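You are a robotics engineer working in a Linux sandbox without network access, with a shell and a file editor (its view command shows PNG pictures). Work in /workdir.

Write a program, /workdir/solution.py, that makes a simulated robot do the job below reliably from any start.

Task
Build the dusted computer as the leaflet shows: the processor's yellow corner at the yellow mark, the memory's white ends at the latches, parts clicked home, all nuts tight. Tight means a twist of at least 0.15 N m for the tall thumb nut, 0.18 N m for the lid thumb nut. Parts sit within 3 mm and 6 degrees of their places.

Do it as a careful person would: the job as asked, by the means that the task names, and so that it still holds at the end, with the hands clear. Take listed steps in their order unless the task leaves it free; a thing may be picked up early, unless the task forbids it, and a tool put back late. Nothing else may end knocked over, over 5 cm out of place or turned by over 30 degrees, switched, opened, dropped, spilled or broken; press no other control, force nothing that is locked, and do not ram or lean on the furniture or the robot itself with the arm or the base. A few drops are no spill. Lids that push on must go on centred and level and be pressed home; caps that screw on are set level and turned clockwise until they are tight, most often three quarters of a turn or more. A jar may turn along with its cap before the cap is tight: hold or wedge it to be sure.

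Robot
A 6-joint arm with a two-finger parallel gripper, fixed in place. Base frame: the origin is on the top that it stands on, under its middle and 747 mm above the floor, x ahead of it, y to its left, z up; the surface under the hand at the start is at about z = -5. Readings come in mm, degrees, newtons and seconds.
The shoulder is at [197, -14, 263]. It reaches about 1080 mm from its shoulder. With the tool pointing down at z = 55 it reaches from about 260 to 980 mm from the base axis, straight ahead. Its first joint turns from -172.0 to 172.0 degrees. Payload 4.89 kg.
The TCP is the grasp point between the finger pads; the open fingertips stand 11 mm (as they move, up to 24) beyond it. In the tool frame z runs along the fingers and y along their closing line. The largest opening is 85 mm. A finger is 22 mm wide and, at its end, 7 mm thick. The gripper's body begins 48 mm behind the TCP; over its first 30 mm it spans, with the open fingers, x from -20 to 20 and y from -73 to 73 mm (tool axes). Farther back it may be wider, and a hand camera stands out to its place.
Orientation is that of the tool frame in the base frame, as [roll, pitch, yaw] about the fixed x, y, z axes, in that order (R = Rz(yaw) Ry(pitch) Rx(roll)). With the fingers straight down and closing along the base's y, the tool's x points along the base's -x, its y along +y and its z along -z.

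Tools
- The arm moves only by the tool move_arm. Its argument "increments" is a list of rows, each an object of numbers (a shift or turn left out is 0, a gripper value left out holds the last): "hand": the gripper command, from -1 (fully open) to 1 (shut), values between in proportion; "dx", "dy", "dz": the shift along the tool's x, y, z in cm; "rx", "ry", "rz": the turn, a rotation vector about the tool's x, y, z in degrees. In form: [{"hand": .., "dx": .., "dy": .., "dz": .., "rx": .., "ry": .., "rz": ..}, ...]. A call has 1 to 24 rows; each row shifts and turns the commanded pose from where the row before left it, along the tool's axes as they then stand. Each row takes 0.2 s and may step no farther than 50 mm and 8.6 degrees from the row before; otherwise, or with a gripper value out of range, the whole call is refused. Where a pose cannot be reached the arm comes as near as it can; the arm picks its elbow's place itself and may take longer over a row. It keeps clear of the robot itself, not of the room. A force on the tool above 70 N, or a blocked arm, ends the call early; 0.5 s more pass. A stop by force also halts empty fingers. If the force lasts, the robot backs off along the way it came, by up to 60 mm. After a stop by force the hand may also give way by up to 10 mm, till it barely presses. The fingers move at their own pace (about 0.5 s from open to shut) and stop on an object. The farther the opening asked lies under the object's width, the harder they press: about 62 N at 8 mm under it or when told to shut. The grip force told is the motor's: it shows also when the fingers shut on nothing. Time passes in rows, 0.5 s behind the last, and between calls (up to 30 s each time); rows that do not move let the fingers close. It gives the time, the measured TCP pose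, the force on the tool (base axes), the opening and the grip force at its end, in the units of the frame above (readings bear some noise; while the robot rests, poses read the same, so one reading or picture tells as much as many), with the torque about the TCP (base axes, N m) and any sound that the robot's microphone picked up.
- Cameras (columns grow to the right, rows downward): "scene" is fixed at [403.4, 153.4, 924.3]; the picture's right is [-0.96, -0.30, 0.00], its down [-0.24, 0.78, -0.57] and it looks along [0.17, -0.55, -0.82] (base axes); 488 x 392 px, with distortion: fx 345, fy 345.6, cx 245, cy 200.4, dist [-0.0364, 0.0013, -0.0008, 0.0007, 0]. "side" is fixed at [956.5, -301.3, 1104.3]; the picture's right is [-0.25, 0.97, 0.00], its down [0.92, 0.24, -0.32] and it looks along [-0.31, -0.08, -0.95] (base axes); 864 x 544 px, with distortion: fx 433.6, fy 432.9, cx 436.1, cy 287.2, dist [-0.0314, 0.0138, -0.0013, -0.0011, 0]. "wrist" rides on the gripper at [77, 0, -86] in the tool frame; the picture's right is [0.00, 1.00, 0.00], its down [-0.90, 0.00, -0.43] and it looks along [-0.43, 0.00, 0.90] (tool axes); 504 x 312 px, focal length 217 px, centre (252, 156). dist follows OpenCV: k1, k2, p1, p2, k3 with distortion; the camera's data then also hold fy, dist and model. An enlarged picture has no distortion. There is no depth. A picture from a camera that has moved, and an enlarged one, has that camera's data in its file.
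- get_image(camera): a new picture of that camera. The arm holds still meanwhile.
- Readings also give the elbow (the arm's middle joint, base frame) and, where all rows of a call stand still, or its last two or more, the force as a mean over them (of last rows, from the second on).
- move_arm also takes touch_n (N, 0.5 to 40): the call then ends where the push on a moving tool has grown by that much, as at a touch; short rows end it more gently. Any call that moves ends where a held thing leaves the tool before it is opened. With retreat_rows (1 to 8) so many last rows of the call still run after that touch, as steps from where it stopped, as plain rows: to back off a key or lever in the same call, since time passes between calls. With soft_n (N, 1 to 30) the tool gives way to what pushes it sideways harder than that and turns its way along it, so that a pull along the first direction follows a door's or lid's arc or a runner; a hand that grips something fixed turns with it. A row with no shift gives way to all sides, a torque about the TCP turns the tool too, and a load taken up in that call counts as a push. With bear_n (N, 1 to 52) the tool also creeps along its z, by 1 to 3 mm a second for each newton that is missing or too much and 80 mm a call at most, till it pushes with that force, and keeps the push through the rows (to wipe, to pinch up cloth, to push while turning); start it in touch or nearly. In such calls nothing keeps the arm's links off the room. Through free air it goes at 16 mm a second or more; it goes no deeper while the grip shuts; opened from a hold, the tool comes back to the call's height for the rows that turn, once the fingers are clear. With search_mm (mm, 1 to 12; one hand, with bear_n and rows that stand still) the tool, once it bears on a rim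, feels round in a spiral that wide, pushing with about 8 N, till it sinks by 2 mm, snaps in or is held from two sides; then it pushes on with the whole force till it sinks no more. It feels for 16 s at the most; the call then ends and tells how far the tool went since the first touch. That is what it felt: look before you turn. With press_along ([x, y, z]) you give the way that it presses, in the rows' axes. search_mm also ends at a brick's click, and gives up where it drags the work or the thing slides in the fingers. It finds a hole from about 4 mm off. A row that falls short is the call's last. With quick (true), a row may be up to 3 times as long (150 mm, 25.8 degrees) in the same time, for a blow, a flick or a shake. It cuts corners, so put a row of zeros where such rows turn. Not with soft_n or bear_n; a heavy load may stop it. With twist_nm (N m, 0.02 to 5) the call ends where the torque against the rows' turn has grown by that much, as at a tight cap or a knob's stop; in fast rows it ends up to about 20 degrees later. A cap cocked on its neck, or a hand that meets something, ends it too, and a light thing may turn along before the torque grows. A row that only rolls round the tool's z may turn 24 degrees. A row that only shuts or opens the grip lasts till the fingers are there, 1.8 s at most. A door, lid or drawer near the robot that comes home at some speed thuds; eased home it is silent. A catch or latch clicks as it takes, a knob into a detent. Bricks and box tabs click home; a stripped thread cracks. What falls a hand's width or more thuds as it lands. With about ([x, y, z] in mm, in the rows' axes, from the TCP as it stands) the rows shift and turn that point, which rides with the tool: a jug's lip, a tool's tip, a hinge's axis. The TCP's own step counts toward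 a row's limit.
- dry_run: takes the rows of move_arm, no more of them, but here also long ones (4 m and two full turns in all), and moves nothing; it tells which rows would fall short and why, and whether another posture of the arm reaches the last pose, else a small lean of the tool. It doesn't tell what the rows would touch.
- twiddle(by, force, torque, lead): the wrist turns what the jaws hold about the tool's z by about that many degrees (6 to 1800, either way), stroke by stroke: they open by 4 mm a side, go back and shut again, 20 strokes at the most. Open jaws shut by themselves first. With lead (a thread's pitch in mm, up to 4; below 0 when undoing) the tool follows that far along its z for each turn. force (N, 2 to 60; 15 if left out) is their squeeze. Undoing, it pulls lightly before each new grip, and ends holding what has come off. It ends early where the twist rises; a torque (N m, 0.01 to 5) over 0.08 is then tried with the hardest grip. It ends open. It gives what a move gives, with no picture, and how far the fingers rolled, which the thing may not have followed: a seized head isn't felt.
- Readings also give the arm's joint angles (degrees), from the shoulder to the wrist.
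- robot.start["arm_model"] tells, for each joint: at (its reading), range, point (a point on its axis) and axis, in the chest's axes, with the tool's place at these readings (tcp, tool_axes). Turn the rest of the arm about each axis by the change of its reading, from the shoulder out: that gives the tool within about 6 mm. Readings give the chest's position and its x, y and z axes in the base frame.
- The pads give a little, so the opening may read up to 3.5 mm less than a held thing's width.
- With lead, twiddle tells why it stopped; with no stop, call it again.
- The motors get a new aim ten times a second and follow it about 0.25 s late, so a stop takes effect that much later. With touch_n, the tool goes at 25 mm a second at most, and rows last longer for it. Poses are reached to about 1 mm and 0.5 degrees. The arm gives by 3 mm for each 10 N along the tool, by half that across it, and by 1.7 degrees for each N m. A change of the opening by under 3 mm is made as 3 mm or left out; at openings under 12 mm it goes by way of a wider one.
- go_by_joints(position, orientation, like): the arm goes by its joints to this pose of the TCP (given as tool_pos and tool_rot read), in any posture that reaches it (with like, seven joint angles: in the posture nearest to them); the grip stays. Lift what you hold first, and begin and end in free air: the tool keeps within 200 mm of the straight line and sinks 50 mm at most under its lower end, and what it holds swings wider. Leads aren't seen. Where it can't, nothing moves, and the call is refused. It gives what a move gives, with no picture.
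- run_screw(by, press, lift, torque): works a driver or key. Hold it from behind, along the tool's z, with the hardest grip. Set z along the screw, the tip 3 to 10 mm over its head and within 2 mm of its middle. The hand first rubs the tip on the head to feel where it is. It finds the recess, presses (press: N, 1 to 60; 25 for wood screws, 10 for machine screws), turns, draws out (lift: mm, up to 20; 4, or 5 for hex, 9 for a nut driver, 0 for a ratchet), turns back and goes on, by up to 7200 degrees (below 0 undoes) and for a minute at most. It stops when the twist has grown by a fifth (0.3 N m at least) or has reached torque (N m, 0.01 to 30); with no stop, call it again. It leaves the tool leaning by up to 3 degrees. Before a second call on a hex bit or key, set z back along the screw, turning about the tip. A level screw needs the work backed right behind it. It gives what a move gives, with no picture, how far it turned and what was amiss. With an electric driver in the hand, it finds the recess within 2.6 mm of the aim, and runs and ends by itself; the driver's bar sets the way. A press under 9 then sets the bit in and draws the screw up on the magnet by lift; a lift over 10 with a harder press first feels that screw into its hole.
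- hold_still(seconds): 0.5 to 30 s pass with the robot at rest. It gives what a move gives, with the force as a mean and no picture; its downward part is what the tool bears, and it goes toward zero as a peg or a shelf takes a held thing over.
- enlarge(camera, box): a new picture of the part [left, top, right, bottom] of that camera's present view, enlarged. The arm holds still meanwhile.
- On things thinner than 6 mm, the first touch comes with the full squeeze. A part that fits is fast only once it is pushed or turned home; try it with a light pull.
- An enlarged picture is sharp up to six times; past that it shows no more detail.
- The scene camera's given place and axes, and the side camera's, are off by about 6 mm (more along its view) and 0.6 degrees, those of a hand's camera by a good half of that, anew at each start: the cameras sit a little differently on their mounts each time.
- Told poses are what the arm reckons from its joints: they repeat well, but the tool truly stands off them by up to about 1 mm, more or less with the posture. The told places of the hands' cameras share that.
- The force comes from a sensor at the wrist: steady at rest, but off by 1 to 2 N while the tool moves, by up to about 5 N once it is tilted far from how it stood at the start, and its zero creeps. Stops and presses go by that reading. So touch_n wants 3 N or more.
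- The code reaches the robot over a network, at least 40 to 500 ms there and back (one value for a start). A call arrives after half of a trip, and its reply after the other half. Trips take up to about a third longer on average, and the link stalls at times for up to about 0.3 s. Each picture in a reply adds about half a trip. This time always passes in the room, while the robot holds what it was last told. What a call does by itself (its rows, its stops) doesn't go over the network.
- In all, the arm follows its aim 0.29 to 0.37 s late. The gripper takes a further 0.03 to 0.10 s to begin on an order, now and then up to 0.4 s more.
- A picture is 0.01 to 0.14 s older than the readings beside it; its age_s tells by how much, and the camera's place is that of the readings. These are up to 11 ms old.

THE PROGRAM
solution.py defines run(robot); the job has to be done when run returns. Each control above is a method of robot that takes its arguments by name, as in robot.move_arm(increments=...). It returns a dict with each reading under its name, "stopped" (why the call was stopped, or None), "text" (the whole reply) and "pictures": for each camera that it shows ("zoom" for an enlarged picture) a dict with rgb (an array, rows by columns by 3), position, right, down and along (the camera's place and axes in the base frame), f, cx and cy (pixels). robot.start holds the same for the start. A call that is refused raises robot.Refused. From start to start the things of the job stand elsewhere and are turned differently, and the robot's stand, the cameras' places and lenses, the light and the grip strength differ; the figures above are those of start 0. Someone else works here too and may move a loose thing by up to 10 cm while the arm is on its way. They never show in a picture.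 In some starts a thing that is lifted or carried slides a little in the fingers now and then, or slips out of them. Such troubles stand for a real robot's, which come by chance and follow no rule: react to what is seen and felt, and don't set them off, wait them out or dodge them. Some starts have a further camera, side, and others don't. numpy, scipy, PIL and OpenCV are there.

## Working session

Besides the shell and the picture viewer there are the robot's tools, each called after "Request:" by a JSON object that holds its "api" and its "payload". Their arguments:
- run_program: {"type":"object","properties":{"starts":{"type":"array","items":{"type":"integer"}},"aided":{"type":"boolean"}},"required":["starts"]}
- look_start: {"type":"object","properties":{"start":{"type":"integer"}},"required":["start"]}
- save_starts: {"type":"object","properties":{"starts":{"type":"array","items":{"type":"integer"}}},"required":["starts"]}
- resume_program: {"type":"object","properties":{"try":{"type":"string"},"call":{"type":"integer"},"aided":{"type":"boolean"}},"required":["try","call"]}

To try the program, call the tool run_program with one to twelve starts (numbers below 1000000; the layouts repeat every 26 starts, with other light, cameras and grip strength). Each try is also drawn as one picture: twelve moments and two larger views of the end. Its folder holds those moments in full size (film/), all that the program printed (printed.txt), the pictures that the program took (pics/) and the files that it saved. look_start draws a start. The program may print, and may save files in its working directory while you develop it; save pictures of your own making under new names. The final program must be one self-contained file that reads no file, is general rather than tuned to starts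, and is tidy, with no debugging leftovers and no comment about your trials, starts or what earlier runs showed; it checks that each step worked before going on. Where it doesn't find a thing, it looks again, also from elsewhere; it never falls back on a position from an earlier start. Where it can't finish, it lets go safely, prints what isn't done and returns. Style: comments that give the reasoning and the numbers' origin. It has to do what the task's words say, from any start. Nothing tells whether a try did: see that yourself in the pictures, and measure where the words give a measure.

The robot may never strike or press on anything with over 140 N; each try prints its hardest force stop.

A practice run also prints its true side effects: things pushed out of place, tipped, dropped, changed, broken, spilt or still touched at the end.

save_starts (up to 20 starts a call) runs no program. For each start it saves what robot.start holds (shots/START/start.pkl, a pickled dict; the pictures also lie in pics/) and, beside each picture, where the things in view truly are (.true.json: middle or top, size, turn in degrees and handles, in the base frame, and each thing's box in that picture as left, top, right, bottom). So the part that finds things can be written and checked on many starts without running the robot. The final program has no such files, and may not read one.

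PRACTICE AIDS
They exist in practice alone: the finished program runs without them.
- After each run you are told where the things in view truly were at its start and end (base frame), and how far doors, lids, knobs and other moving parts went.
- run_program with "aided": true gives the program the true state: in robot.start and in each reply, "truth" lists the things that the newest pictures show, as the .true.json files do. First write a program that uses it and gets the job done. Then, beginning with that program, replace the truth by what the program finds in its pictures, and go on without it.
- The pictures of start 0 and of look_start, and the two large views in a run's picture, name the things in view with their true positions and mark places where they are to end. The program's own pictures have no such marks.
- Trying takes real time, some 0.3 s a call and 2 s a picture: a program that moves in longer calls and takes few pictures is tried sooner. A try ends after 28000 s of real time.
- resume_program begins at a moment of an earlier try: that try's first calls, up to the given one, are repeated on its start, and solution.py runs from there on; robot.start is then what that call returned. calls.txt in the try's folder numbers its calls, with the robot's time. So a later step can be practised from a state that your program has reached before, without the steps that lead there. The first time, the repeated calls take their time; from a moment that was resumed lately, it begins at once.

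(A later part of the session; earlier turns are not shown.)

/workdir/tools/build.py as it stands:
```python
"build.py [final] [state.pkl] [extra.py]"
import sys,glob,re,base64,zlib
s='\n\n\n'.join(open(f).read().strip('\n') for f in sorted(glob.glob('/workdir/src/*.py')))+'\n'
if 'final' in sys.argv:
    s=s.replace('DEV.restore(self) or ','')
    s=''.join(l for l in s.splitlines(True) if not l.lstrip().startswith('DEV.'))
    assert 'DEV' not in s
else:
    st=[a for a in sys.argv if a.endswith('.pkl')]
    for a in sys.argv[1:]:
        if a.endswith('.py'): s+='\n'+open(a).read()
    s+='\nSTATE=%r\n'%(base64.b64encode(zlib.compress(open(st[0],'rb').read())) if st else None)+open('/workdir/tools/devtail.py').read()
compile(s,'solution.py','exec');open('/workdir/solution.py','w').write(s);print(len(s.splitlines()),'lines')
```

```bash
cd /workdir && grep -E " way |=====" runs/044_start202/log.txt | head -14 | cut -c1-150; python3 tools/way.py 044_start202:$(grep "===== tall" runs/044_start202/log.txt | sed -n 1p | cut -d' ' -f1):2 044_start202:$(grep "===== tall" runs/044_start202/log.txt | sed -n 3p | cut -d' ' -f1):3 044_start202:643:8; cat tools/way.py
```

```text
102 ===== processor real 144
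102 way 13.94 <0.0 -0.1 24.1|180.0 -13.0 -90.0> <-40.0 18.0 21.0|0.0 0.0 0.0>
152 ===== heat sink real 231
152 way 2.27 <-0.0 0.0 31.8|180.0 0.0 90.0> <-40.0 18.0 25.6|0.0 0.0 0.0>
197 ===== tall nut real 310
197 way 275.59 <6.7 0.0 50.6|180.0 20.0 0.0> <381.9 -395.7 -4.9|0.0 0.0 90.0>
224 ===== tall nut real 359
224 way 2.29 <-0.0 -0.0 51.7|-180.0 0.0 120.0> <-40.0 -26.0 28.5|0.0 0.0 0.0>
296 ===== tall nut real 506
296 way 54.25 <12.3 0.0 46.4|180.0 -40.0 180.0> <362.1 -335.6 -4.9|0.0 0.0 60.0>
329 ===== tall nut real 558
329 way 2.07 <-0.0 -0.0 51.7|180.0 0.0 140.0> <-40.0 62.0 28.5|0.0 0.0 0.0>
459 ===== fan real 837
459 way 1.00 <-0.0 -0.0 24.1|180.0 0.0 180.0> <0.0 0.0 24.1|0.0 0.0 -90.0>
exec(open('/workdir/tools/st.py').read())
for c in sys.argv[1:]:
    r,n,k=c.split(':');r=r.replace('_','_start')
    b=bench_at(r,int(n));p=b.parts[int(k)];b.arm.tool=b.arm.aim=shift(*b.frame.T[:2,3],300)@turn(X,180)
    if p.is_berthed(): p.doubt=p.play
    t=time.time();w=b.way(p,p.lie);w=b.way_round(p,p.lie,cramped=True) if w is NO_WAY else w
    print(c,p.name,fmt(inv(b.frame.T)@p.T),'%.1fs'%(time.time()-t),w[0])
    if w is not NO_WAY: print('   leans',*['%.0f'%angle_between((T@w[1].T)[:3,2],-Z) for T in(p.T,w[2].pose)],fmt(w[2].pose),fmt(w[1].T));continue
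    t=time.time()
    try: tool,pull=b.way_out(p);print('   out',fmt(inv(b.frame.T)@tool),b.frame.T[:3,:3].T@pull,'%.1fs'%(time.time()-t),why(b,tool,0,p))
    except Trouble as e: print('   ',e)Traceback (most recent call last):
  File "/workdir/tools/way.py", line 4, in <module>
    b=bench_at(r,int(n));p=b.parts[int(k)];b.arm.tool=b.arm.aim=shift(*b.frame.T[:2,3],300)@turn(X,180)
  File "<string>", line 5, in bench_at
IndexError: list index out of range
```

```bash
cd /workdir && python3 tools/build.py final && python3 tools/lint.py && cp solution.py final_c.py
```

```text
2466 lines
unused attrs set()
triple blank 0
word 613 """How well each row of edge points runs along the picture's edges, blurred by so many mm."""
word 720 """Closed-form joint angles for the posture that the arm starts in (elbow up, wrist outward)."""
word 2307 # Fast while it runs freely, then by small steps with a reading after each.
```

Request:
{"api": "run_program", "payload": {"starts": [206,207,208,209,210,211]}}

```text
start 206: the program ran to its end; ended at 1349 s after 1071 calls; force stops 0; side effects: none; picture: runs/045_start206/film.png
truly, at the start (base frame, mm): computer frame middle [358.0, -487.0, 50.0], turned -168.0 degrees; processor middle [288.0, -75.0, 25.0], turned 89.0 degrees; heat sink middle [554.0, -781.0, 13.0], turned -21.0 degrees; window lid middle [335.0, -878.0, 12.0], turned 25.0 degrees; tall thumb nut middle [498.0, -319.0, 9.0], turned 146.0 degrees; tall thumb nut middle [466.0, -243.0, 9.0], turned -29.0 degrees; cooling fan middle [516.0, -646.0, 5.0], turned 10.0 degrees; memory stick middle [325.0, -270.0, 18.0], turned 89.0 degrees; memory stick middle [325.0, -230.0, 18.0], turned 89.0 degrees; network card middle [327.0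, -134.0, 26.0], turned -1.0 degrees; power module middle [532.0, -262.0, 3.0], turned 20.0 degrees; solid state drive middle [326.0, -186.0, 36.0], turned 89.0 degrees; lid thumb nut middle [501.0, -66.0, 5.0], turned 105.0 degrees; lid thumb nut middle [522.0, -129.0, 5.0], turned -149.0 degrees
truly, at the end (base frame, mm): computer frame middle [357.0, -486.0, 50.0], turned -168.0 degrees; processor middle [400.0, -494.0, 21.0], turned -168.0 degrees; heat sink middle [401.0, -496.0, 39.0], turned -168.0 degrees; window lid middle [357.0, -485.0, 102.0], turned 13.0 degrees; tall thumb nut middle [391.0, -452.0, 46.0], turned 40.0 degrees; tall thumb nut middle [410.0, -538.0, 44.0], turned 16.0 degrees; cooling fan middle [401.0, -496.0, 55.0], turned 12.0 degrees; memory stick middle [342.0, -501.0, 33.0], turned -167.0 degrees; memory stick middle [317.0, -507.0, 33.0], turned -167.0 degrees; network card middle [401.0, -404.0, 41.0], turned -167.0 degrees; power module middle [319.0, -417.0, 34.0], turned 12.0 degrees; solid state drive middle [265.0, -506.0, 45.0], turned 12.0 degrees; lid thumb nut middle [259.0, -599.0, 99.0], turned 106.0 degrees; lid thumb nut middle [455.0, -372.0, 99.0], turned 63.0 degrees; parts holder middle [327.0, -163.0, 10.0], turned 89.0 degrees
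Trouble with the lid nut: it slipped out of the fingers.
Trouble with the lid nut: it slipped out of the fingers.
The computer is built.

start 207: the program ran to its end; ended at 1451 s after 1073 calls; force stops 0; side effects: none; picture: runs/045_start207/film.png
truly, at the start (base frame, mm): computer frame middle [751.0, -145.0, 50.0], turned -87.0 degrees; processor middle [422.0, -252.0, 25.0], turned -174.0 degrees; heat sink middle [649.0, 56.0, 13.0], turned 9.0 degrees; window lid middle [1023.0, -127.0, 12.0], turned 14.0 degrees; tall thumb nut middle [580.0, -21.0, 8.0], turned 84.0 degrees; tall thumb nut middle [519.0, 3.0, 8.0], turned 154.0 degrees; cooling fan middle [1106.0, 90.0, 5.0], turned -42.0 degrees; memory stick middle [610.0, -191.0, 18.0], turned -174.0 degrees; memory stick middle [570.0, -195.0, 18.0], turned -174.0 degrees; network card middle [475.0, -206.0, 26.0], turned 96.0 degrees; power module middle [462.0, -78.0, 3.0], turned -178.0 degrees; solid state drive middle [526.0, -200.0, 36.0], turned -174.0 degrees; lid thumb nut middle [440.0, -9.0, 5.0], turned 74.0 degrees; lid thumb nut middle [339.0, 8.0, 5.0], turned -148.0 degrees; parts holder middle [507.0, -202.0, 10.0], turned -174.0 degrees; leaflet middle [877.0, -401.0, 130.0], turned -173.0 degrees
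truly, at the end (base frame, mm): computer frame middle [751.0, -144.0, 50.0], turned -87.0 degrees; processor middle [766.0, -103.0, 21.0], turned -87.0 degrees; heat sink middle [766.0, -103.0, 38.0], turned -87.0 degrees; window lid middle [750.0, -144.0, 102.0], turned 93.0 degrees; tall thumb nut middle [810.0, -100.0, 44.0], turned -62.0 degrees; tall thumb nut middle [722.0, -106.0, 45.0], turned -86.0 degrees; cooling fan middle [766.0, -103.0, 54.0], turned 3.0 degrees; memory stick middle [764.0, -161.0, 33.0], turned -86.0 degrees; memory stick middle [765.0, -187.0, 33.0], turned -87.0 degrees; network card middle [677.0, -88.0, 41.0], turned -86.0 degrees; power module middle [677.0, -170.0, 34.0], turned 93.0 degrees; solid state drive middle [756.0, -238.0, 45.0], turned -87.0 degrees; lid thumb nut middle [848.0, -259.0, 99.0], turned -36.0 degrees; lid thumb nut middle [654.0, -30.0, 99.0], turned 128.0 degrees; parts holder middle [506.0, -202.0, 10.0], turned -174.0 degrees
Trouble with the fan: there is less room beside it than there seemed to be.
Trouble with the fan: the fan was not where it should be.
The computer is built.

start 208: the program ran to its end; ended at 1303 s after 960 calls; force stops 0; side effects: none; picture: runs/045_start208/film.png
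truly, at the start (base frame, mm): computer frame middle [602.0, -449.0, 47.0], turned 127.0 degrees; processor middle [290.0, -174.0, 22.0], turned 133.0 degrees; heat sink middle [782.0, -345.0, 10.0], turned -52.0 degrees; window lid middle [843.0, -692.0, 9.0], turned 127.0 degrees; tall thumb nut middle [547.0, -182.0, 6.0], turned -175.0 degrees; tall thumb nut middle [598.0, -137.0, 6.0], turned 117.0 degrees; cooling fan middle [913.0, -514.0, 2.0], turned -162.0 degrees; memory stick middle [451.0, -289.0, 15.0], turned 133.0 degrees; memory stick middle [424.0, -259.0, 15.0], turned 133.0 degrees; network card middle [359.0, -190.0, 23.0], turned 43.0 degrees; power module middle [522.0, -114.0, 1.0], turned 109.0 degrees; solid state drive middle [394.0, -227.0, 33.0], turned 133.0 degrees; lid thumb nut middle [500.0, -36.0, 3.0], turned 118.0 degrees; lid thumb nut middle [450.0, -83.0, 3.0], turned -10.0 degrees
truly, at the end (base frame, mm): computer frame middle [602.0, -448.0, 47.0], turned 127.0 degrees; processor middle [612.0, -491.0, 18.0], turned 127.0 degrees; heat sink middle [611.0, -491.0, 36.0], turned -54.0 degrees; window lid middle [602.0, -447.0, 99.0], turned 127.0 degrees; tall thumb nut middle [576.0, -517.0, 42.0], turned -67.0 degrees; tall thumb nut middle [646.0, -464.0, 43.0], turned -28.0 degrees; cooling fan middle [611.0, -491.0, 52.0], turned 127.0 degrees; memory stick middle [581.0, -441.0, 30.0], turned 127.0 degrees; memory stick middle [566.0, -420.0, 30.0], turned 127.0 degrees; network card middle [694.0, -454.0, 38.0], turned 127.0 degrees; power module middle [648.0, -385.0, 31.0], turned 127.0 degrees; solid state drive middle [545.0, -373.0, 42.0], turned 127.0 degrees; lid thumb nut middle [746.0, -490.0, 96.0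], turned -3.0 degrees; lid thumb nut middle [458.0, -406.0, 97.0], turned -90.0 degrees; leaflet middle [374.0, -582.0, 128.0], turned 138.0 degrees
The computer is built.

start 209: the program ran to its end; ended at 1759 s after 1205 calls; force stops 0; side effects: none; picture: runs/045_start209/film.png
truly, at the start (base frame, mm): computer frame middle [760.0, -185.0, 42.0], turned 177.0 degrees; processor middle [391.0, -305.0, 18.0], turned -175.0 degrees; heat sink middle [1056.0, 7.0, 6.0], turned 89.0 degrees; window lid middle [1083.0, -194.0, 4.0], turned 111.0 degrees; tall thumb nut middle [564.0, -37.0, 1.0], turned 131.0 degrees; tall thumb nut middle [570.0, -128.0, 1.0], turned 151.0 degrees; cooling fan middle [877.0, -11.0, -3.0], turned -80.0 degrees; memory stick middle [581.0, -248.0, 10.0], turned -175.0 degrees; memory stick middle [541.0, -252.0, 10.0], turned -175.0 degrees; network card middle [446.0, -260.0, 18.0], turned 95.0 degrees; power module middle [427.0, -64.0, -4.0], turned -100.0 degrees; solid state drive middle [497.0, -256.0, 28.0], turned -175.0 degrees; lid thumb nut middle [508.0, -14.0, -2.0], turned -172.0 degrees; lid thumb nut middle [433.0, -141.0, -2.0], turned 132.0 degrees; parts holder middle [477.0, -258.0, 3.0], turned -175.0 degrees
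truly, at the end (base frame, mm): computer frame middle [761.0, -186.0, 42.0], turned 177.0 degrees; processor middle [800.0, -206.0, 14.0], turned 177.0 degrees; heat sink middle [800.0, -206.0, 31.0], turned 177.0 degrees; window lid middle [761.0, -186.0, 94.0], turned 177.0 degrees; tall thumb nut middle [802.0, -162.0, 38.0], turned 139.0 degrees; tall thumb nut middle [798.0, -250.0, 37.0], turned -95.0 degrees; cooling fan middle [800.0, -206.0, 47.0], turned -94.0 degrees; memory stick middle [742.0, -197.0, 25.0], turned 177.0 degrees; memory stick middle [716.0, -196.0, 25.0], turned 177.0 degrees; network card middle [824.0, -119.0, 33.0], turned 177.0 degrees; power module middle [742.0, -110.0, 26.0], turned -3.0 degrees; solid state drive middle [667.0, -181.0, 38.0], turned 177.0 degrees; lid thumb nut middle [636.0, -270.0, 92.0], turned 130.0 degrees; lid thumb nut middle [885.0, -102.0, 92.0], turned 49.0 degrees
The computer is built.

start 210: the program ran to its end; ended at 1306 s after 1146 calls; force stops 0; side effects: none; picture: runs/045_start210/film.png
truly, at the start (base frame, mm): computer frame middle [719.0, -219.0, 48.0], turned 177.0 degrees; processor middle [315.0, -260.0, 23.0], turned 174.0 degrees; heat sink middle [1070.0, -8.0, 11.0], turned 85.0 degrees; window lid middle [1079.0, -196.0, 10.0], turned 94.0 degrees; tall thumb nut middle [615.0, 8.0, 7.0], turned 85.0 degrees; tall thumb nut middle [484.0, 12.0, 7.0], turned -94.0 degrees; cooling fan middle [927.0, -150.0, 3.0], turned -178.0 degrees; memory stick middle [512.0, -239.0, 16.0], turned 174.0 degrees; memory stick middle [472.0, -235.0, 16.0], turned 174.0 degrees; network card middle [377.0, -226.0, 24.0], turned 84.0 degrees; power module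 middle [540.0, -80.0, 2.0], turned 74.0 degrees; solid state drive middle [428.0, -231.0, 34.0], turned 174.0 degrees; lid thumb nut middle [458.0, -106.0, 4.0], turned -158.0 degrees; lid thumb nut middle [385.0, -30.0, 4.0], turned -102.0 degrees; parts holder middle [408.0, -229.0, 9.0], turned 174.0 degrees
truly, at the end (base frame, mm): computer frame middle [719.0, -219.0, 48.0], turned 177.0 degrees; processor middle [758.0, -239.0, 19.0], turned 177.0 degrees; heat sink middle [758.0, -238.0, 37.0], turned -3.0 degrees; window lid middle [718.0, -218.0, 100.0], turned -3.0 degrees; tall thumb nut middle [760.0, -195.0, 43.0], turned -111.0 degrees; tall thumb nut middle [756.0, -283.0, 43.0], turned -17.0 degrees; cooling fan middle [758.0, -238.0, 53.0], turned 177.0 degrees; memory stick middle [700.0, -230.0, 31.0], turned 177.0 degrees; memory stick middle [674.0, -229.0, 31.0], turned 177.0 degrees; network card middle [782.0, -152.0, 39.0], turned 178.0 degrees; power module middle [700.0, -143.0, 32.0], turned 177.0 degrees; solid state drive middle [625.0, -214.0, 43.0], turned 177.0 degrees; lid thumb nut middle [843.0, -135.0, 98.0], turned -177.0 degrees; lid thumb nut middle [595.0, -303.0, 98.0], turned -167.0 degrees; leaflet middle [811.0, -497.0, 129.0], turned 176.0 degrees
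The computer is built.

start 211: the program ran to its end; ended at 1584 s after 1410 calls; force stops 1, the hardest at 70 N; side effects: none; picture: runs/045_start211/film.png
truly, at the start (base frame, mm): computer frame middle [702.0, -343.0, 44.0], turned 174.0 degrees; processor middle [317.0, -385.0, 19.0], turned 168.0 degrees; heat sink middle [1008.0, -199.0, 7.0], turned -171.0 degrees; window lid middle [1014.0, -404.0, 6.0], turned 158.0 degrees; tall thumb nut middle [617.0, -190.0, 2.0], turned -89.0 degrees; tall thumb nut middle [537.0, -207.0, 2.0], turned -58.0 degrees; cooling fan middle [771.0, -151.0, -1.0], turned -123.0 degrees; memory stick middle [515.0, -387.0, 12.0], turned 168.0 degrees; memory stick middle [476.0, -378.0, 12.0], turned 168.0 degrees; network card middle [383.0, -358.0, 20.0], turned 78.0 degrees; power module middle [443.0, -138.0, -3.0], turned -112.0 degrees; solid state drive middle [433.0, -369.0, 30.0], turned 168.0 degrees; lid thumb nut middle [347.0, -193.0, -1.0], turned -11.0 degrees; lid thumb nut middle [361.0, -110.0, -1.0], turned -151.0 degrees; parts holder middle [414.0, -365.0, 4.0], turned 168.0 degrees; leaflet middle [640.0, -615.0, 124.0], turned 171.0 degrees
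truly, at the end (base frame, mm): computer frame middle [701.0, -342.0, 44.0], turned 174.0 degrees; processor middle [740.0, -364.0, 15.0], turned 174.0 degrees; heat sink middle [739.0, -365.0, 32.0], turned 173.0 degrees; window lid middle [701.0, -342.0, 96.0], turned 174.0 degrees; tall thumb nut middle [735.0, -408.0, 38.0], turned -31.0 degrees; tall thumb nut middle [744.0, -320.0, 39.0], turned -131.0 degrees; cooling fan middle [739.0, -365.0, 48.0], turned -96.0 degrees; memory stick middle [682.0, -352.0, 27.0], turned 174.0 degrees; memory stick middle [656.0, -350.0, 27.0], turned 174.0 degrees; network card middle [768.0, -278.0, 35.0], turned 174.0 degrees; power module middle [687.0, -265.0, 28.0], turned -6.0 degrees; solid state drive middle [608.0, -333.0, 39.0], turned 174.0 degrees; lid thumb nut middle [573.0, -420.0, 93.0], turned -84.0 degrees; lid thumb nut middle [830.0, -264.0, 93.0], turned 94.0 degrees; leaflet middle [640.0, -615.0, 124.0], turned 171.0 degrees
Trouble with the tall nut: it slipped out of the fingers.
Trouble with the fan: the fan was not where it should be.
Trouble with the lid: it slipped out of the fingers.
The computer is built.
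```

View /workdir/runs/045_start211/film.png

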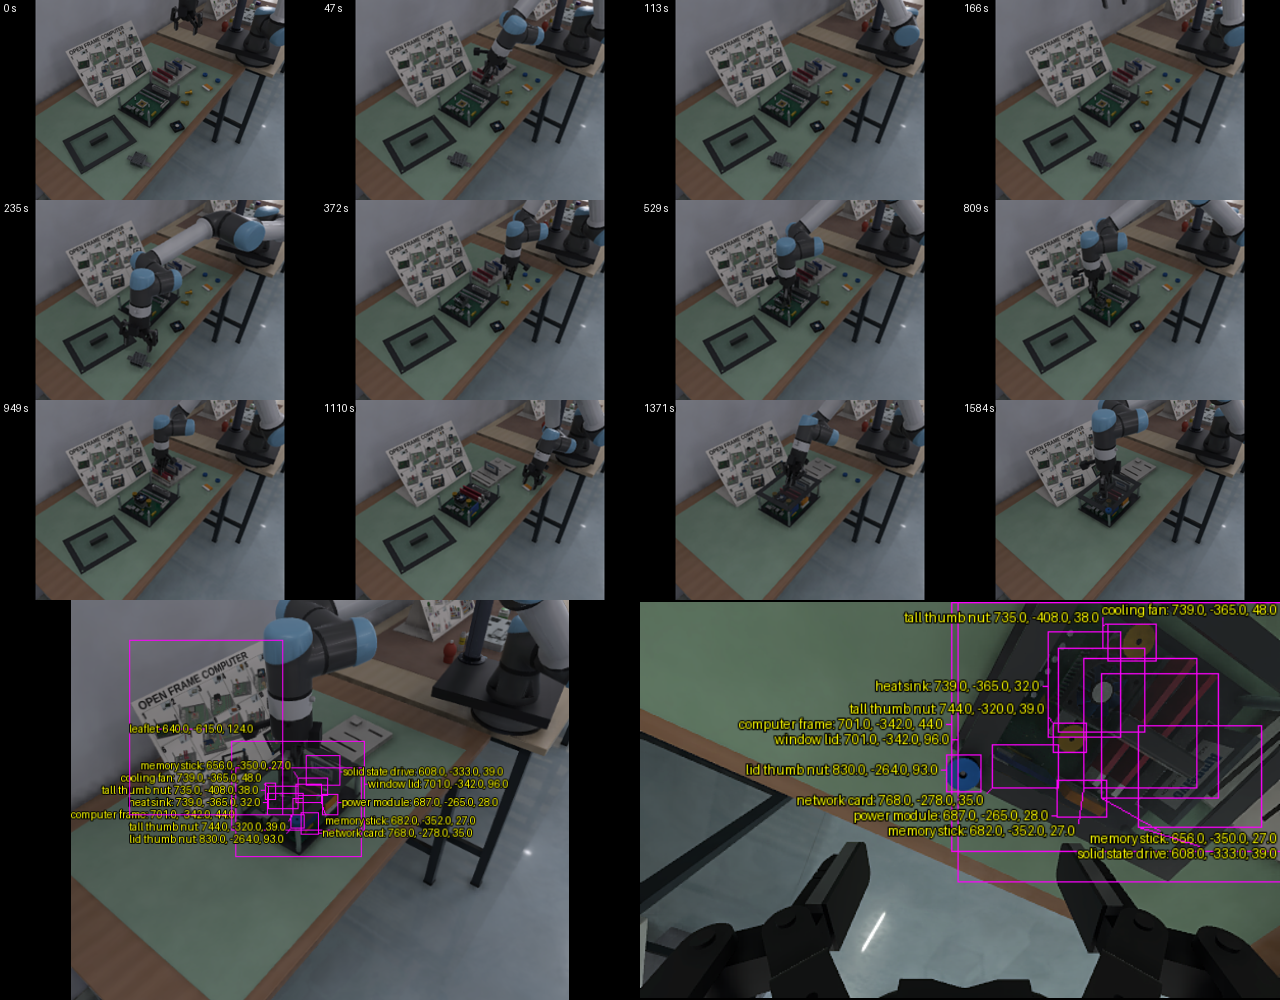

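```bash
cd /workdir; ls runs/045_start211; grep -v "move_arm$\|enlarge$\|get_image$" runs/045_start211/calls.txt | head
```

```text
calls.txt
film
film.png
pics
printed.txt
solution.py
1 1.1 s hold_still
```

Request:
{"api": "run_program", "payload": {"starts": [212,213,214,215,216,217]}}

```text
start 212: the program ran to its end; ended at 1628 s after 1329 calls; force stops 0; side effects: none; picture: runs/046_start212/film.png
truly, at the start (base frame, mm): computer frame middle [719.0, -303.0, 51.0], turned 5.0 degrees; processor middle [327.0, -392.0, 26.0], turned 173.0 degrees; heat sink middle [1037.0, -166.0, 14.0], turned -118.0 degrees; window lid middle [1031.0, -365.0, 13.0], turned -173.0 degrees; tall thumb nut middle [499.0, -193.0, 10.0], turned -66.0 degrees; tall thumb nut middle [354.0, -205.0, 10.0], turned 84.0 degrees; cooling fan middle [888.0, -123.0, 6.0], turned 170.0 degrees; memory stick middle [525.0, -377.0, 19.0], turned 173.0 degrees; memory stick middle [485.0, -371.0, 19.0], turned 173.0 degrees; network card middle [391.0, -359.0, 27.0], turned 83.0 degrees; power module middle [466.0, -90.0, 4.0], turned 125.0 degrees; solid state drive middle [441.0, -366.0, 37.0], turned 173.0 degrees; lid thumb nut middle [403.0, -205.0, 6.0], turned 88.0 degrees; lid thumb nut middle [297.0, -172.0, 6.0], turned -93.0 degrees; parts holder middle [422.0, -363.0, 11.0], turned 173.0 degrees; leaflet middle [674.0, -609.0, 132.0], turned 167.0 degrees
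truly, at the end (base frame, mm): computer frame middle [718.0, -303.0, 51.0], turned 5.0 degrees; processor middle [677.0, -288.0, 22.0], turned 5.0 degrees; heat sink middle [676.0, -288.0, 40.0], turned -175.0 degrees; window lid middle [718.0, -303.0, 103.0], turned -175.0 degrees; tall thumb nut middle [681.0, -332.0, 46.0], turned 25.0 degrees; tall thumb nut middle [673.0, -245.0, 46.0], turned -174.0 degrees; cooling fan middle [676.0, -288.0, 56.0], turned -176.0 degrees; memory stick middle [735.0, -289.0, 34.0], turned 5.0 degrees; memory stick middle [761.0, -287.0, 34.0], turned 5.0 degrees; network card middle [665.0, -378.0, 42.0], turned 5.0 degrees; power module middle [747.0, -375.0, 35.0], turned -175.0 degrees; solid state drive middle [812.0, -294.0, 46.0], turned -175.0 degrees; lid thumb nut middle [829.0, -202.0, 100.0], turned 63.0 degrees; lid thumb nut middle [607.0, -403.0, 100.0], turned -150.0 degrees; leaflet middle [674.0, -609.0, 132.0], turned 167.0 degrees; parts holder middle [421.0, -363.0, 11.0], turned 173.0 degrees
The computer is built.

start 213: the program ran to its end; ended at 1444 s after 942 calls; force stops 0; side effects: none; picture: runs/046_start213/film.png
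truly, at the start (base frame, mm): computer frame middle [805.0, 0.0, 47.0], turned -96.0 degrees; processor middle [339.0, -176.0, 22.0], turned 179.0 degrees; heat sink middle [1008.0, 48.0, 10.0], turned 66.0 degrees; window lid middle [1077.0, -151.0, 9.0], turned 173.0 degrees; tall thumb nut middle [659.0, 55.0, 6.0], turned -46.0 degrees; tall thumb nut middle [539.0, 120.0, 6.0], turned 167.0 degrees; cooling fan middle [726.0, -232.0, 2.0], turned -66.0 degrees; memory stick middle [533.0, -138.0, 15.0], turned 179.0 degrees; memory stick middle [493.0, -138.0, 15.0], turned 179.0 degrees; network card middle [398.0, -137.0, 23.0], turned 89.0 degrees; power module middle [635.0, -92.0, 1.0], turned -71.0 degrees; solid state drive middle [449.0, -137.0, 33.0], turned 179.0 degrees; lid thumb nut middle [529.0, 28.0, 3.0], turned 69.0 degrees; lid thumb nut middle [403.0, 84.0, 3.0], turned 36.0 degrees
truly, at the end (base frame, mm): computer frame middle [804.0, 0.0, 47.0], turned -96.0 degrees; processor middle [826.0, 38.0, 18.0], turned -96.0 degrees; heat sink middle [827.0, 38.0, 36.0], turned -97.0 degrees; window lid middle [803.0, 0.0, 99.0], turned -96.0 degrees; tall thumb nut middle [870.0, 33.0, 42.0], turned -26.0 degrees; tall thumb nut middle [782.0, 43.0, 43.0], turned 51.0 degrees; cooling fan middle [827.0, 38.0, 52.0], turned -7.0 degrees; memory stick middle [814.0, -19.0, 30.0], turned -96.0 degrees; memory stick middle [811.0, -45.0, 30.0], turned -96.0 degrees; network card middle [740.0, 67.0, 38.0], turned -96.0 degrees; power module middle [727.0, -14.0, 31.0], turned 84.0 degrees; solid state drive middle [794.0, -93.0, 42.0], turned -96.0 degrees; lid thumb nut middle [727.0, 129.0, 97.0], turned 21.0 degrees; lid thumb nut middle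 [881.0, -129.0, 97.0], turned -84.0 degrees
The computer is built.

start 214: the program ran to its end; ended at 2370 s after 1437 calls; force stops 0; side effects: none; picture: runs/046_start214/film.png
truly, at the start (base frame, mm): computer frame middle [769.0, -189.0, 52.0], turned -174.0 degrees; processor middle [401.0, -277.0, 27.0], turned -171.0 degrees; heat sink middle [991.0, 36.0, 15.0], turned 152.0 degrees; window lid middle [1052.0, -151.0, 14.0], turned -174.0 degrees; tall thumb nut middle [594.0, 34.0, 10.0], turned -47.0 degrees; tall thumb nut middle [529.0, -74.0, 10.0], turned -20.0 degrees; cooling fan middle [752.0, 49.0, 7.0], turned 102.0 degrees; memory stick middle [586.0, -206.0, 20.0], turned -171.0 degrees; memory stick middle [547.0, -212.0, 20.0], turned -171.0 degrees; network card middle [453.0, -228.0, 28.0], turned 99.0 degrees; power module middle [473.0, -325.0, 5.0], turned -153.0 degrees; solid state drive middle [503.0, -219.0, 38.0], turned -171.0 degrees; lid thumb nut middle [362.0, -82.0, 7.0], turned 131.0 degrees; lid thumb nut middle [413.0, -24.0, 7.0], turned 174.0 degrees
truly, at the end (base frame, mm): computer frame middle [768.0, -188.0, 52.0], turned -173.0 degrees; processor middle [810.0, -201.0, 23.0], turned -173.0 degrees; heat sink middle [810.0, -202.0, 41.0], turned -174.0 degrees; window lid middle [768.0, -189.0, 104.0], turned -173.0 degrees; tall thumb nut middle [815.0, -245.0, 46.0], turned -58.0 degrees; tall thumb nut middle [805.0, -158.0, 47.0], turned 147.0 degrees; cooling fan middle [810.0, -203.0, 56.0], turned 95.0 degrees; memory stick middle [752.0, -202.0, 35.0], turned -173.0 degrees; memory stick middle [726.0, -205.0, 35.0], turned -173.0 degrees; network card middle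 [820.0, -112.0, 43.0], turned -173.0 degrees; power module middle [738.0, -116.0, 36.0], turned -173.0 degrees; solid state drive middle [675.0, -199.0, 47.0], turned -173.0 degrees; lid thumb nut middle [659.0, -291.0, 101.0], turned 37.0 degrees; lid thumb nut middle [877.0, -85.0, 101.0], turned 143.0 degrees; leaflet middle [877.0, -437.0, 132.0], turned -178.0 degrees
Trouble with the tall nut: it slipped out of the fingers.
Trouble with the fan: it slipped out of the fingers.
Trouble with the power module: it slipped out of the fingers.
The computer is built.

start 215: the program ran to its end; ended at 1885 s after 1245 calls; force stops 0; side effects: none; picture: runs/046_start215/film.png
truly, at the start (base frame, mm): computer frame middle [751.0, -236.0, 45.0], turned 91.0 degrees; processor middle [388.0, -333.0, 20.0], turned -178.0 degrees; heat sink middle [1107.0, -66.0, 8.0], turned 42.0 degrees; window lid middle [1070.0, -260.0, 7.0], turned -169.0 degrees; tall thumb nut middle [604.0, -78.0, 3.0], turned -61.0 degrees; tall thumb nut middle [525.0, -172.0, 3.0], turned -93.0 degrees; cooling fan middle [949.0, -39.0, 0.0], turned -84.0 degrees; memory stick middle [581.0, -286.0, 13.0], turned -178.0 degrees; memory stick middle [541.0, -288.0, 13.0], turned -178.0 degrees; network card middle [445.0, -291.0, 21.0], turned 92.0 degrees; power module middle [325.0, -423.0, -2.0], turned -170.0 degrees; solid state drive middle [497.0, -289.0, 31.0], turned -178.0 degrees; lid thumb nut middle [502.0, -64.0, 0.0], turned -22.0 degrees; lid thumb nut middle [360.0, -124.0, 0.0], turned 109.0 degrees; parts holder middle [477.0, -290.0, 5.0], turned -178.0 degrees
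truly, at the end (base frame, mm): computer frame middle [750.0, -236.0, 45.0], turned 91.0 degrees; processor middle [733.0, -276.0, 16.0], turned 91.0 degrees; heat sink middle [733.0, -276.0, 33.0], turned -89.0 degrees; window lid middle [751.0, -235.0, 97.0], turned 91.0 degrees; tall thumb nut middle [777.0, -275.0, 40.0], turned -69.0 degrees; tall thumb nut middle [689.0, -276.0, 39.0], turned 152.0 degrees; cooling fan middle [733.0, -276.0, 49.0], turned -89.0 degrees; memory stick middle [738.0, -218.0, 28.0], turned 91.0 degrees; memory stick middle [738.0, -192.0, 28.0], turned 91.0 degrees; network card middle [821.0, -295.0, 36.0], turned 91.0 degrees; power module middle [825.0, -213.0, 29.0], turned 91.0 degrees; solid state drive middle [749.0, -142.0, 40.0], turned -89.0 degrees; lid thumb nut middle [659.0, -117.0, 94.0], turned -55.0 degrees; lid thumb nut middle [842.0, -354.0, 94.0], turned -19.0 degrees; leaflet middle [699.0, -488.0, 125.0], turned -179.0 degrees
Trouble with the heat sink: the heat sink was not where it should be.
The computer is built.

start 216: the program ran to its end; ended at 1880 s after 1097 calls; force stops 0; side effects: none; picture: runs/046_start216/film.png
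truly, at the start (base frame, mm): computer frame middle [261.0, 362.0, 42.0], turned 101.0 degrees; processor middle [187.0, 795.0, 18.0], turned 85.0 degrees; heat sink middle [458.0, 277.0, 6.0], turned 95.0 degrees; window lid middle [392.0, 40.0, 4.0], turned -111.0 degrees; tall thumb nut middle [443.0, 477.0, 1.0], turned -10.0 degrees; tall thumb nut middle [408.0, 587.0, 1.0], turned 27.0 degrees; cooling fan middle [474.0, 402.0, -3.0], turned 127.0 degrees; memory stick middle [212.0, 599.0, 10.0], turned 85.0 degrees; memory stick middle [215.0, 639.0, 10.0], turned 85.0 degrees; network card middle [222.0, 734.0, 18.0], turned -5.0 degrees; power module middle [121.0, 790.0, -4.0], turned 140.0 degrees; solid state drive middle [219.0, 683.0, 28.0], turned 85.0 degrees; lid thumb nut middle [370.0, 732.0, -2.0], turned -177.0 degrees; lid thumb nut middle [370.0, 790.0, -2.0], turned -55.0 degrees; leaflet middle [-17.0, 450.0, 123.0], turned 95.0 degrees; parts holder middle [220.0, 703.0, 3.0], turned 85.0 degrees
truly, at the end (base frame, mm): computer frame middle [260.0, 361.0, 42.0], turned 100.0 degrees; processor middle [250.0, 318.0, 14.0], turned 100.0 degrees; heat sink middle [250.0, 318.0, 31.0], turned 100.0 degrees; window lid middle [392.0, 40.0, 4.0], turned -111.0 degrees; tall thumb nut middle [293.0, 326.0, 38.0], turned 60.0 degrees; tall thumb nut middle [207.0, 310.0, 37.0], turned -20.0 degrees; cooling fan middle [250.0, 318.0, 47.0], turned -170.0 degrees; memory stick middle [245.0, 376.0, 25.0], turned 100.0 degrees; memory stick middle [241.0, 402.0, 25.0], turned 100.0 degrees; network card middle [340.0, 314.0, 33.0], turned 100.0 degrees; power module middle [-148.0, 1097.0, 6.0], turned -44.0 degrees; solid state drive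 middle [219.0, 684.0, 28.0], turned 85.0 degrees; lid thumb nut middle [370.0, 732.0, -2.0], turned -177.0 degrees; lid thumb nut middle [370.0, 790.0, -2.0], turned -55.0 degrees; parts holder middle [220.0, 704.0, 3.0], turned 85.0 degrees
Trouble with the tall nut: it slipped out of the fingers.
Trouble with the fan: it slipped out of the fingers.
Trouble with the power module: it slipped out of the fingers.
Stopped, because the power module is nowhere to be seen. Not done: heat sink, power module, drive, lid, lid nut, lid nut.

start 217: the program ran to its end; ended at 1265 s after 971 calls; force stops 0; side effects: none; picture: runs/046_start217/film.png
truly, at the start (base frame, mm): computer frame middle [716.0, -338.0, 49.0], turned -177.0 degrees; processor middle [293.0, -329.0, 24.0], turned 171.0 degrees; heat sink middle [941.0, -134.0, 12.0], turned 108.0 degrees; window lid middle [1029.0, -303.0, 11.0], turned 177.0 degrees; tall thumb nut middle [548.0, -100.0, 8.0], turned 149.0 degrees; tall thumb nut middle [564.0, -157.0, 8.0], turned 114.0 degrees; cooling fan middle [713.0, -173.0, 4.0], turned 166.0 degrees; memory stick middle [491.0, -318.0, 17.0], turned 171.0 degrees; memory stick middle [451.0, -312.0, 17.0], turned 171.0 degrees; network card middle [357.0, -298.0, 25.0], turned 81.0 degrees; power module middle [505.0, -487.0, 3.0], turned -112.0 degrees; solid state drive middle [408.0, -306.0, 35.0], turned 171.0 degrees; lid thumb nut middle [462.0, -152.0, 5.0], turned -47.0 degrees; lid thumb nut middle [317.0, -126.0, 5.0], turned 100.0 degrees; parts holder middle [388.0, -303.0, 10.0], turned 171.0 degrees
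truly, at the end (base frame, mm): computer frame middle [716.0, -339.0, 49.0], turned -177.0 degrees; processor middle [757.0, -355.0, 20.0], turned -177.0 degrees; heat sink middle [757.0, -355.0, 38.0], turned 3.0 degrees; window lid middle [717.0, -339.0, 101.0], turned -177.0 degrees; tall thumb nut middle [759.0, -399.0, 44.0], turned -133.0 degrees; tall thumb nut middle [755.0, -311.0, 44.0], turned 164.0 degrees; cooling fan middle [757.0, -356.0, 54.0], turned -177.0 degrees; memory stick middle [698.0, -351.0, 32.0], turned -177.0 degrees; memory stick middle [672.0, -353.0, 32.0], turned -177.0 degrees; network card middle [772.0, -266.0, 40.0], turned -177.0 degrees; power module middle [690.0, -265.0, 33.0], turned 3.0 degrees; solid state drive middle [622.0, -343.0, 44.0], turned -177.0 degrees; lid thumb nut middle [600.0, -434.0, 98.0], turned -122.0 degrees; lid thumb nut middle [831.0, -243.0, 98.0], turned 35.0 degrees; leaflet middle [764.0, -617.0, 130.0], turned 166.0 degrees
The computer is built.
```

```bash
cd /workdir; cmp solution.py final_c.py && echo same; python3 tools/build.py
```

```text
same
2574 lines
```

View /workdir/runs/046_start216/film.png

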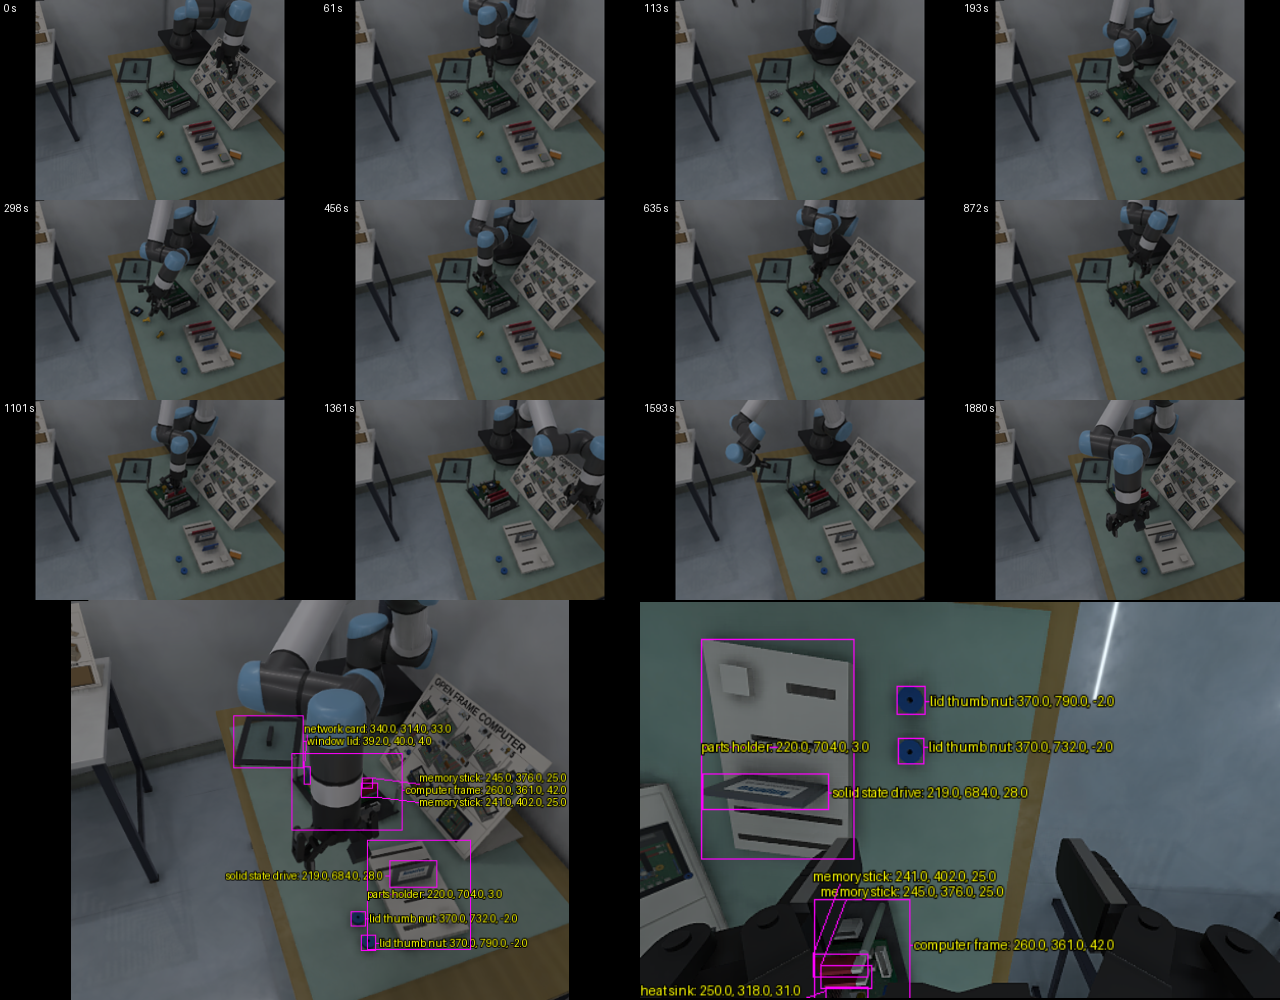

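Request:
{"api": "run_program", "payload": {"starts": [216,211], "aided": true}}

```text
start 216: the program ran to its end; ended at 2551 s after 1634 calls; force stops 1, the hardest at 70 N; side effects: none; picture: runs/047_start216/film.png
truly, at the start (base frame, mm): computer frame middle [261.0, 362.0, 42.0], turned 101.0 degrees; processor middle [187.0, 795.0, 18.0], turned 85.0 degrees; heat sink middle [458.0, 277.0, 6.0], turned 95.0 degrees; window lid middle [392.0, 40.0, 4.0], turned -111.0 degrees; tall thumb nut middle [443.0, 477.0, 1.0], turned -10.0 degrees; tall thumb nut middle [408.0, 587.0, 1.0], turned 27.0 degrees; cooling fan middle [474.0, 402.0, -3.0], turned 127.0 degrees; memory stick middle [212.0, 599.0, 10.0], turned 85.0 degrees; memory stick middle [215.0, 639.0, 10.0], turned 85.0 degrees; network card middle [222.0, 734.0, 18.0], turned -5.0 degrees; power module middle [121.0, 790.0, -4.0], turned 140.0 degrees; solid state drive middle [219.0, 683.0, 28.0], turned 85.0 degrees; lid thumb nut middle [370.0, 732.0, -2.0], turned -177.0 degrees; lid thumb nut middle [370.0, 790.0, -2.0], turned -55.0 degrees; leaflet middle [-17.0, 450.0, 123.0], turned 95.0 degrees; parts holder middle [220.0, 703.0, 3.0], turned 85.0 degrees
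truly, at the end (base frame, mm): computer frame middle [261.0, 362.0, 42.0], turned 100.0 degrees; processor middle [250.0, 319.0, 14.0], turned 100.0 degrees; heat sink middle [251.0, 319.0, 31.0], turned 100.0 degrees; window lid middle [260.0, 361.0, 94.0], turned -80.0 degrees; tall thumb nut middle [293.0, 327.0, 38.0], turned 71.0 degrees; tall thumb nut middle [207.0, 311.0, 37.0], turned 65.0 degrees; cooling fan middle [250.0, 319.0, 47.0], turned 100.0 degrees; memory stick middle [246.0, 377.0, 25.0], turned 100.0 degrees; memory stick middle [241.0, 403.0, 25.0], turned 100.0 degrees; network card middle [340.0, 315.0, 34.0], turned 101.0 degrees; power module middle [331.0, 397.0, 26.0], turned -80.0 degrees; solid state drive middle [244.0, 454.0, 38.0], turned -80.0 degrees; lid thumb nut middle [371.0, 260.0, 92.0], turned 148.0 degrees; lid thumb nut middle [151.0, 464.0, 92.0], turned -140.0 degrees
Trouble with the tall nut: it met something above its place.
Trouble with the drive: it slipped out of the fingers.
solution.py:2406: UserWarning: Gimbal lock detected. Setting third angle to zero since it is not possible to uniquely determine all angles.
  DEV.log("way", _, self.grip.T, self.seat.T)
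Trouble with the drive: the drive was not where it should be.
Trouble with the drive: the drive was not where it should be.
Trouble with the drive: the fingers met something beside it.
Trouble with the lid: it slipped out of the fingers.
Trouble with the lid nut: it slipped out of the fingers.
The computer is built.

start 211: the program ran to its end; ended at 1415 s after 1177 calls; force stops 0; side effects: none; picture: runs/047_start211/film.png
truly, at the start (base frame, mm): computer frame middle [702.0, -343.0, 44.0], turned 174.0 degrees; processor middle [317.0, -385.0, 19.0], turned 168.0 degrees; heat sink middle [1008.0, -199.0, 7.0], turned -171.0 degrees; window lid middle [1014.0, -404.0, 6.0], turned 158.0 degrees; tall thumb nut middle [617.0, -190.0, 2.0], turned -89.0 degrees; tall thumb nut middle [537.0, -207.0, 2.0], turned -58.0 degrees; cooling fan middle [771.0, -151.0, -1.0], turned -123.0 degrees; memory stick middle [515.0, -387.0, 12.0], turned 168.0 degrees; memory stick middle [476.0, -378.0, 12.0], turned 168.0 degrees; network card middle [383.0, -358.0, 20.0], turned 78.0 degrees; power module middle [443.0, -138.0, -3.0], turned -112.0 degrees; solid state drive middle [433.0, -369.0, 30.0], turned 168.0 degrees; lid thumb nut middle [347.0, -193.0, -1.0], turned -11.0 degrees; lid thumb nut middle [361.0, -110.0, -1.0], turned -151.0 degrees; parts holder middle [414.0, -365.0, 4.0], turned 168.0 degrees; leaflet middle [640.0, -615.0, 124.0], turned 171.0 degrees
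truly, at the end (base frame, mm): computer frame middle [701.0, -343.0, 44.0], turned 175.0 degrees; processor middle [740.0, -364.0, 15.0], turned 175.0 degrees; heat sink middle [740.0, -365.0, 32.0], turned 174.0 degrees; window lid middle [701.0, -343.0, 96.0], turned 175.0 degrees; tall thumb nut middle [736.0, -408.0, 38.0], turned 38.0 degrees; tall thumb nut middle [743.0, -320.0, 39.0], turned -46.0 degrees; cooling fan middle [740.0, -365.0, 48.0], turned -96.0 degrees; memory stick middle [682.0, -353.0, 27.0], turned 175.0 degrees; memory stick middle [656.0, -350.0, 27.0], turned 175.0 degrees; network card middle [767.0, -278.0, 35.0], turned 175.0 degrees; power module middle [686.0, -266.0, 28.0], turned -5.0 degrees; solid state drive middle [608.0, -334.0, 39.0], turned 175.0 degrees; lid thumb nut middle [574.0, -421.0, 93.0], turned -71.0 degrees; lid thumb nut middle [829.0, -264.0, 93.0], turned 89.0 degrees; leaflet middle [640.0, -615.0, 124.0], turned 171.0 degrees
Trouble with the heat sink: the heat sink was not where it should be.
Trouble with the tall nut: it slipped out of the fingers.
Trouble with the tall nut: it slipped out of the fingers.
Trouble with the lid nut: it slipped out of the fingers.
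The computer is built.
```

```bash
cd /workdir && ls runs/046_start216/pics | wc -l; ls runs/046_start216/pics | sed -n '1,4p;$p'; awk '$2>1180 && $2<1380 && $4!="enlarge"{printf "%s:%s:%s ",$1,$2,substr($4,1,3)}' runs/046_start216/calls.txt; echo; grep -n -B7 -A3 "above 70\|over 70\|force on the tool above\|exceed" runs/047_start216/log.txt | cut -c1-260 | head -40; grep -h "  \. " runs/047_start216/log.txt | sed 's/.* w [0-9.]* [0-9.-]*//' | sed 's/[0-9.]\+/N/g' | cut -c1-150 | sort | uniq -c | sort -rn | head -20
```

```text
1254
000_scene.json
000_scene.png
000_side.json
000_side.png
999_wrist.png
724:1181.4:mov 725:1184.4:mov 726:1186.0:mov 727:1191.9:mov 728:1193.5:mov 729:1194.0:get 730:1195.0:get 733:1198.3:mov 734:1201.1:mov 735:1201.5:get 738:1205.0:mov 739:1207.4:mov 740:1208.9:mov 741:1211.0:mov 742:1216.7:mov 743:1217.1:get 750:1226.9:mov 751:1227.4:get 758:1234.0:mov 759:1235.7:mov 760:1237.3:mov 761:1238.9:mov 762:1240.6:mov 763:1242.2:mov 764:1243.8:mov 765:1245.5:mov 766:1247.1:mov 767:1249.1:mov 768:1251.1:mov 769:1253.2:mov 770:1255.2:mov 771:1257.3:mov 772:1259.3:mov 773:1260.5:mov 774:1261.7:mov 775:1263.2:mov 776:1266.2:mov 777:1267.8:mov 778:1275.5:mov 779:1276.0:get 782:1280.5:mov 783:1283.5:mov 784:1283.9:get 787:1288.2:mov 788:1289.9:mov 789:1291.5:mov 790:1293.9:mov 791:1296.0:mov 792:1298.0:mov 793:1299.8:mov 794:1300.2:get 801:1309.2:mov 802:1312.2:mov 803:1313.6:mov 804:1316.6:mov 805:1318.3:mov 806:1324.4:mov 807:1328.4:mov 808:1328.7:get 811:1332.1:mov 812:1335.0:mov 813:1335.5:get 815:1339.1:mov 816:1341.4:mov 817:1343.5:mov 818:1345.5:mov 819:1351.4:mov 820:1353.4:mov 821:1355.3:mov 822:1361.2:mov 823:1363.2:mov 824:1363.6:get 827:1367.1:mov 828:1367.5:get 833:1373.0:mov 834:1373.3:get 839:1378.1:mov 840:1378.5:get 
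    449 
    297  stops so far: N, the hardest at N N
     16  stopped in row N: the force on the tool changed by as much as was asked; the commanded pose now lies on the row's line, as far along as the tool got
     11  stops so far: N, the hardest at N N stopped in row N: the force on the tool changed by as much as was asked; the commanded pose now lies on the row's
      5  heard: snap
      4  stops so far: N, the hardest at N N stopped in row N: the torque grew by the amount asked; the commanded pose is now the measured one
      3  stops so far: N, the hardest at N N stopped in row N: the held thing left the tool; the commanded pose is now the measured one
      3  stopped in row N: the torque grew by the amount asked; the commanded pose is now the measured one
      1  stops so far: N, the hardest at N N stopped in row N: the force on the tool passed its limit at N N (the readings are from after the stop); the comma
      1  stopped in row N: the held thing left the tool; the commanded pose is now the measured one
      1  heard: snap stops so far: N, the hardest at N N
```

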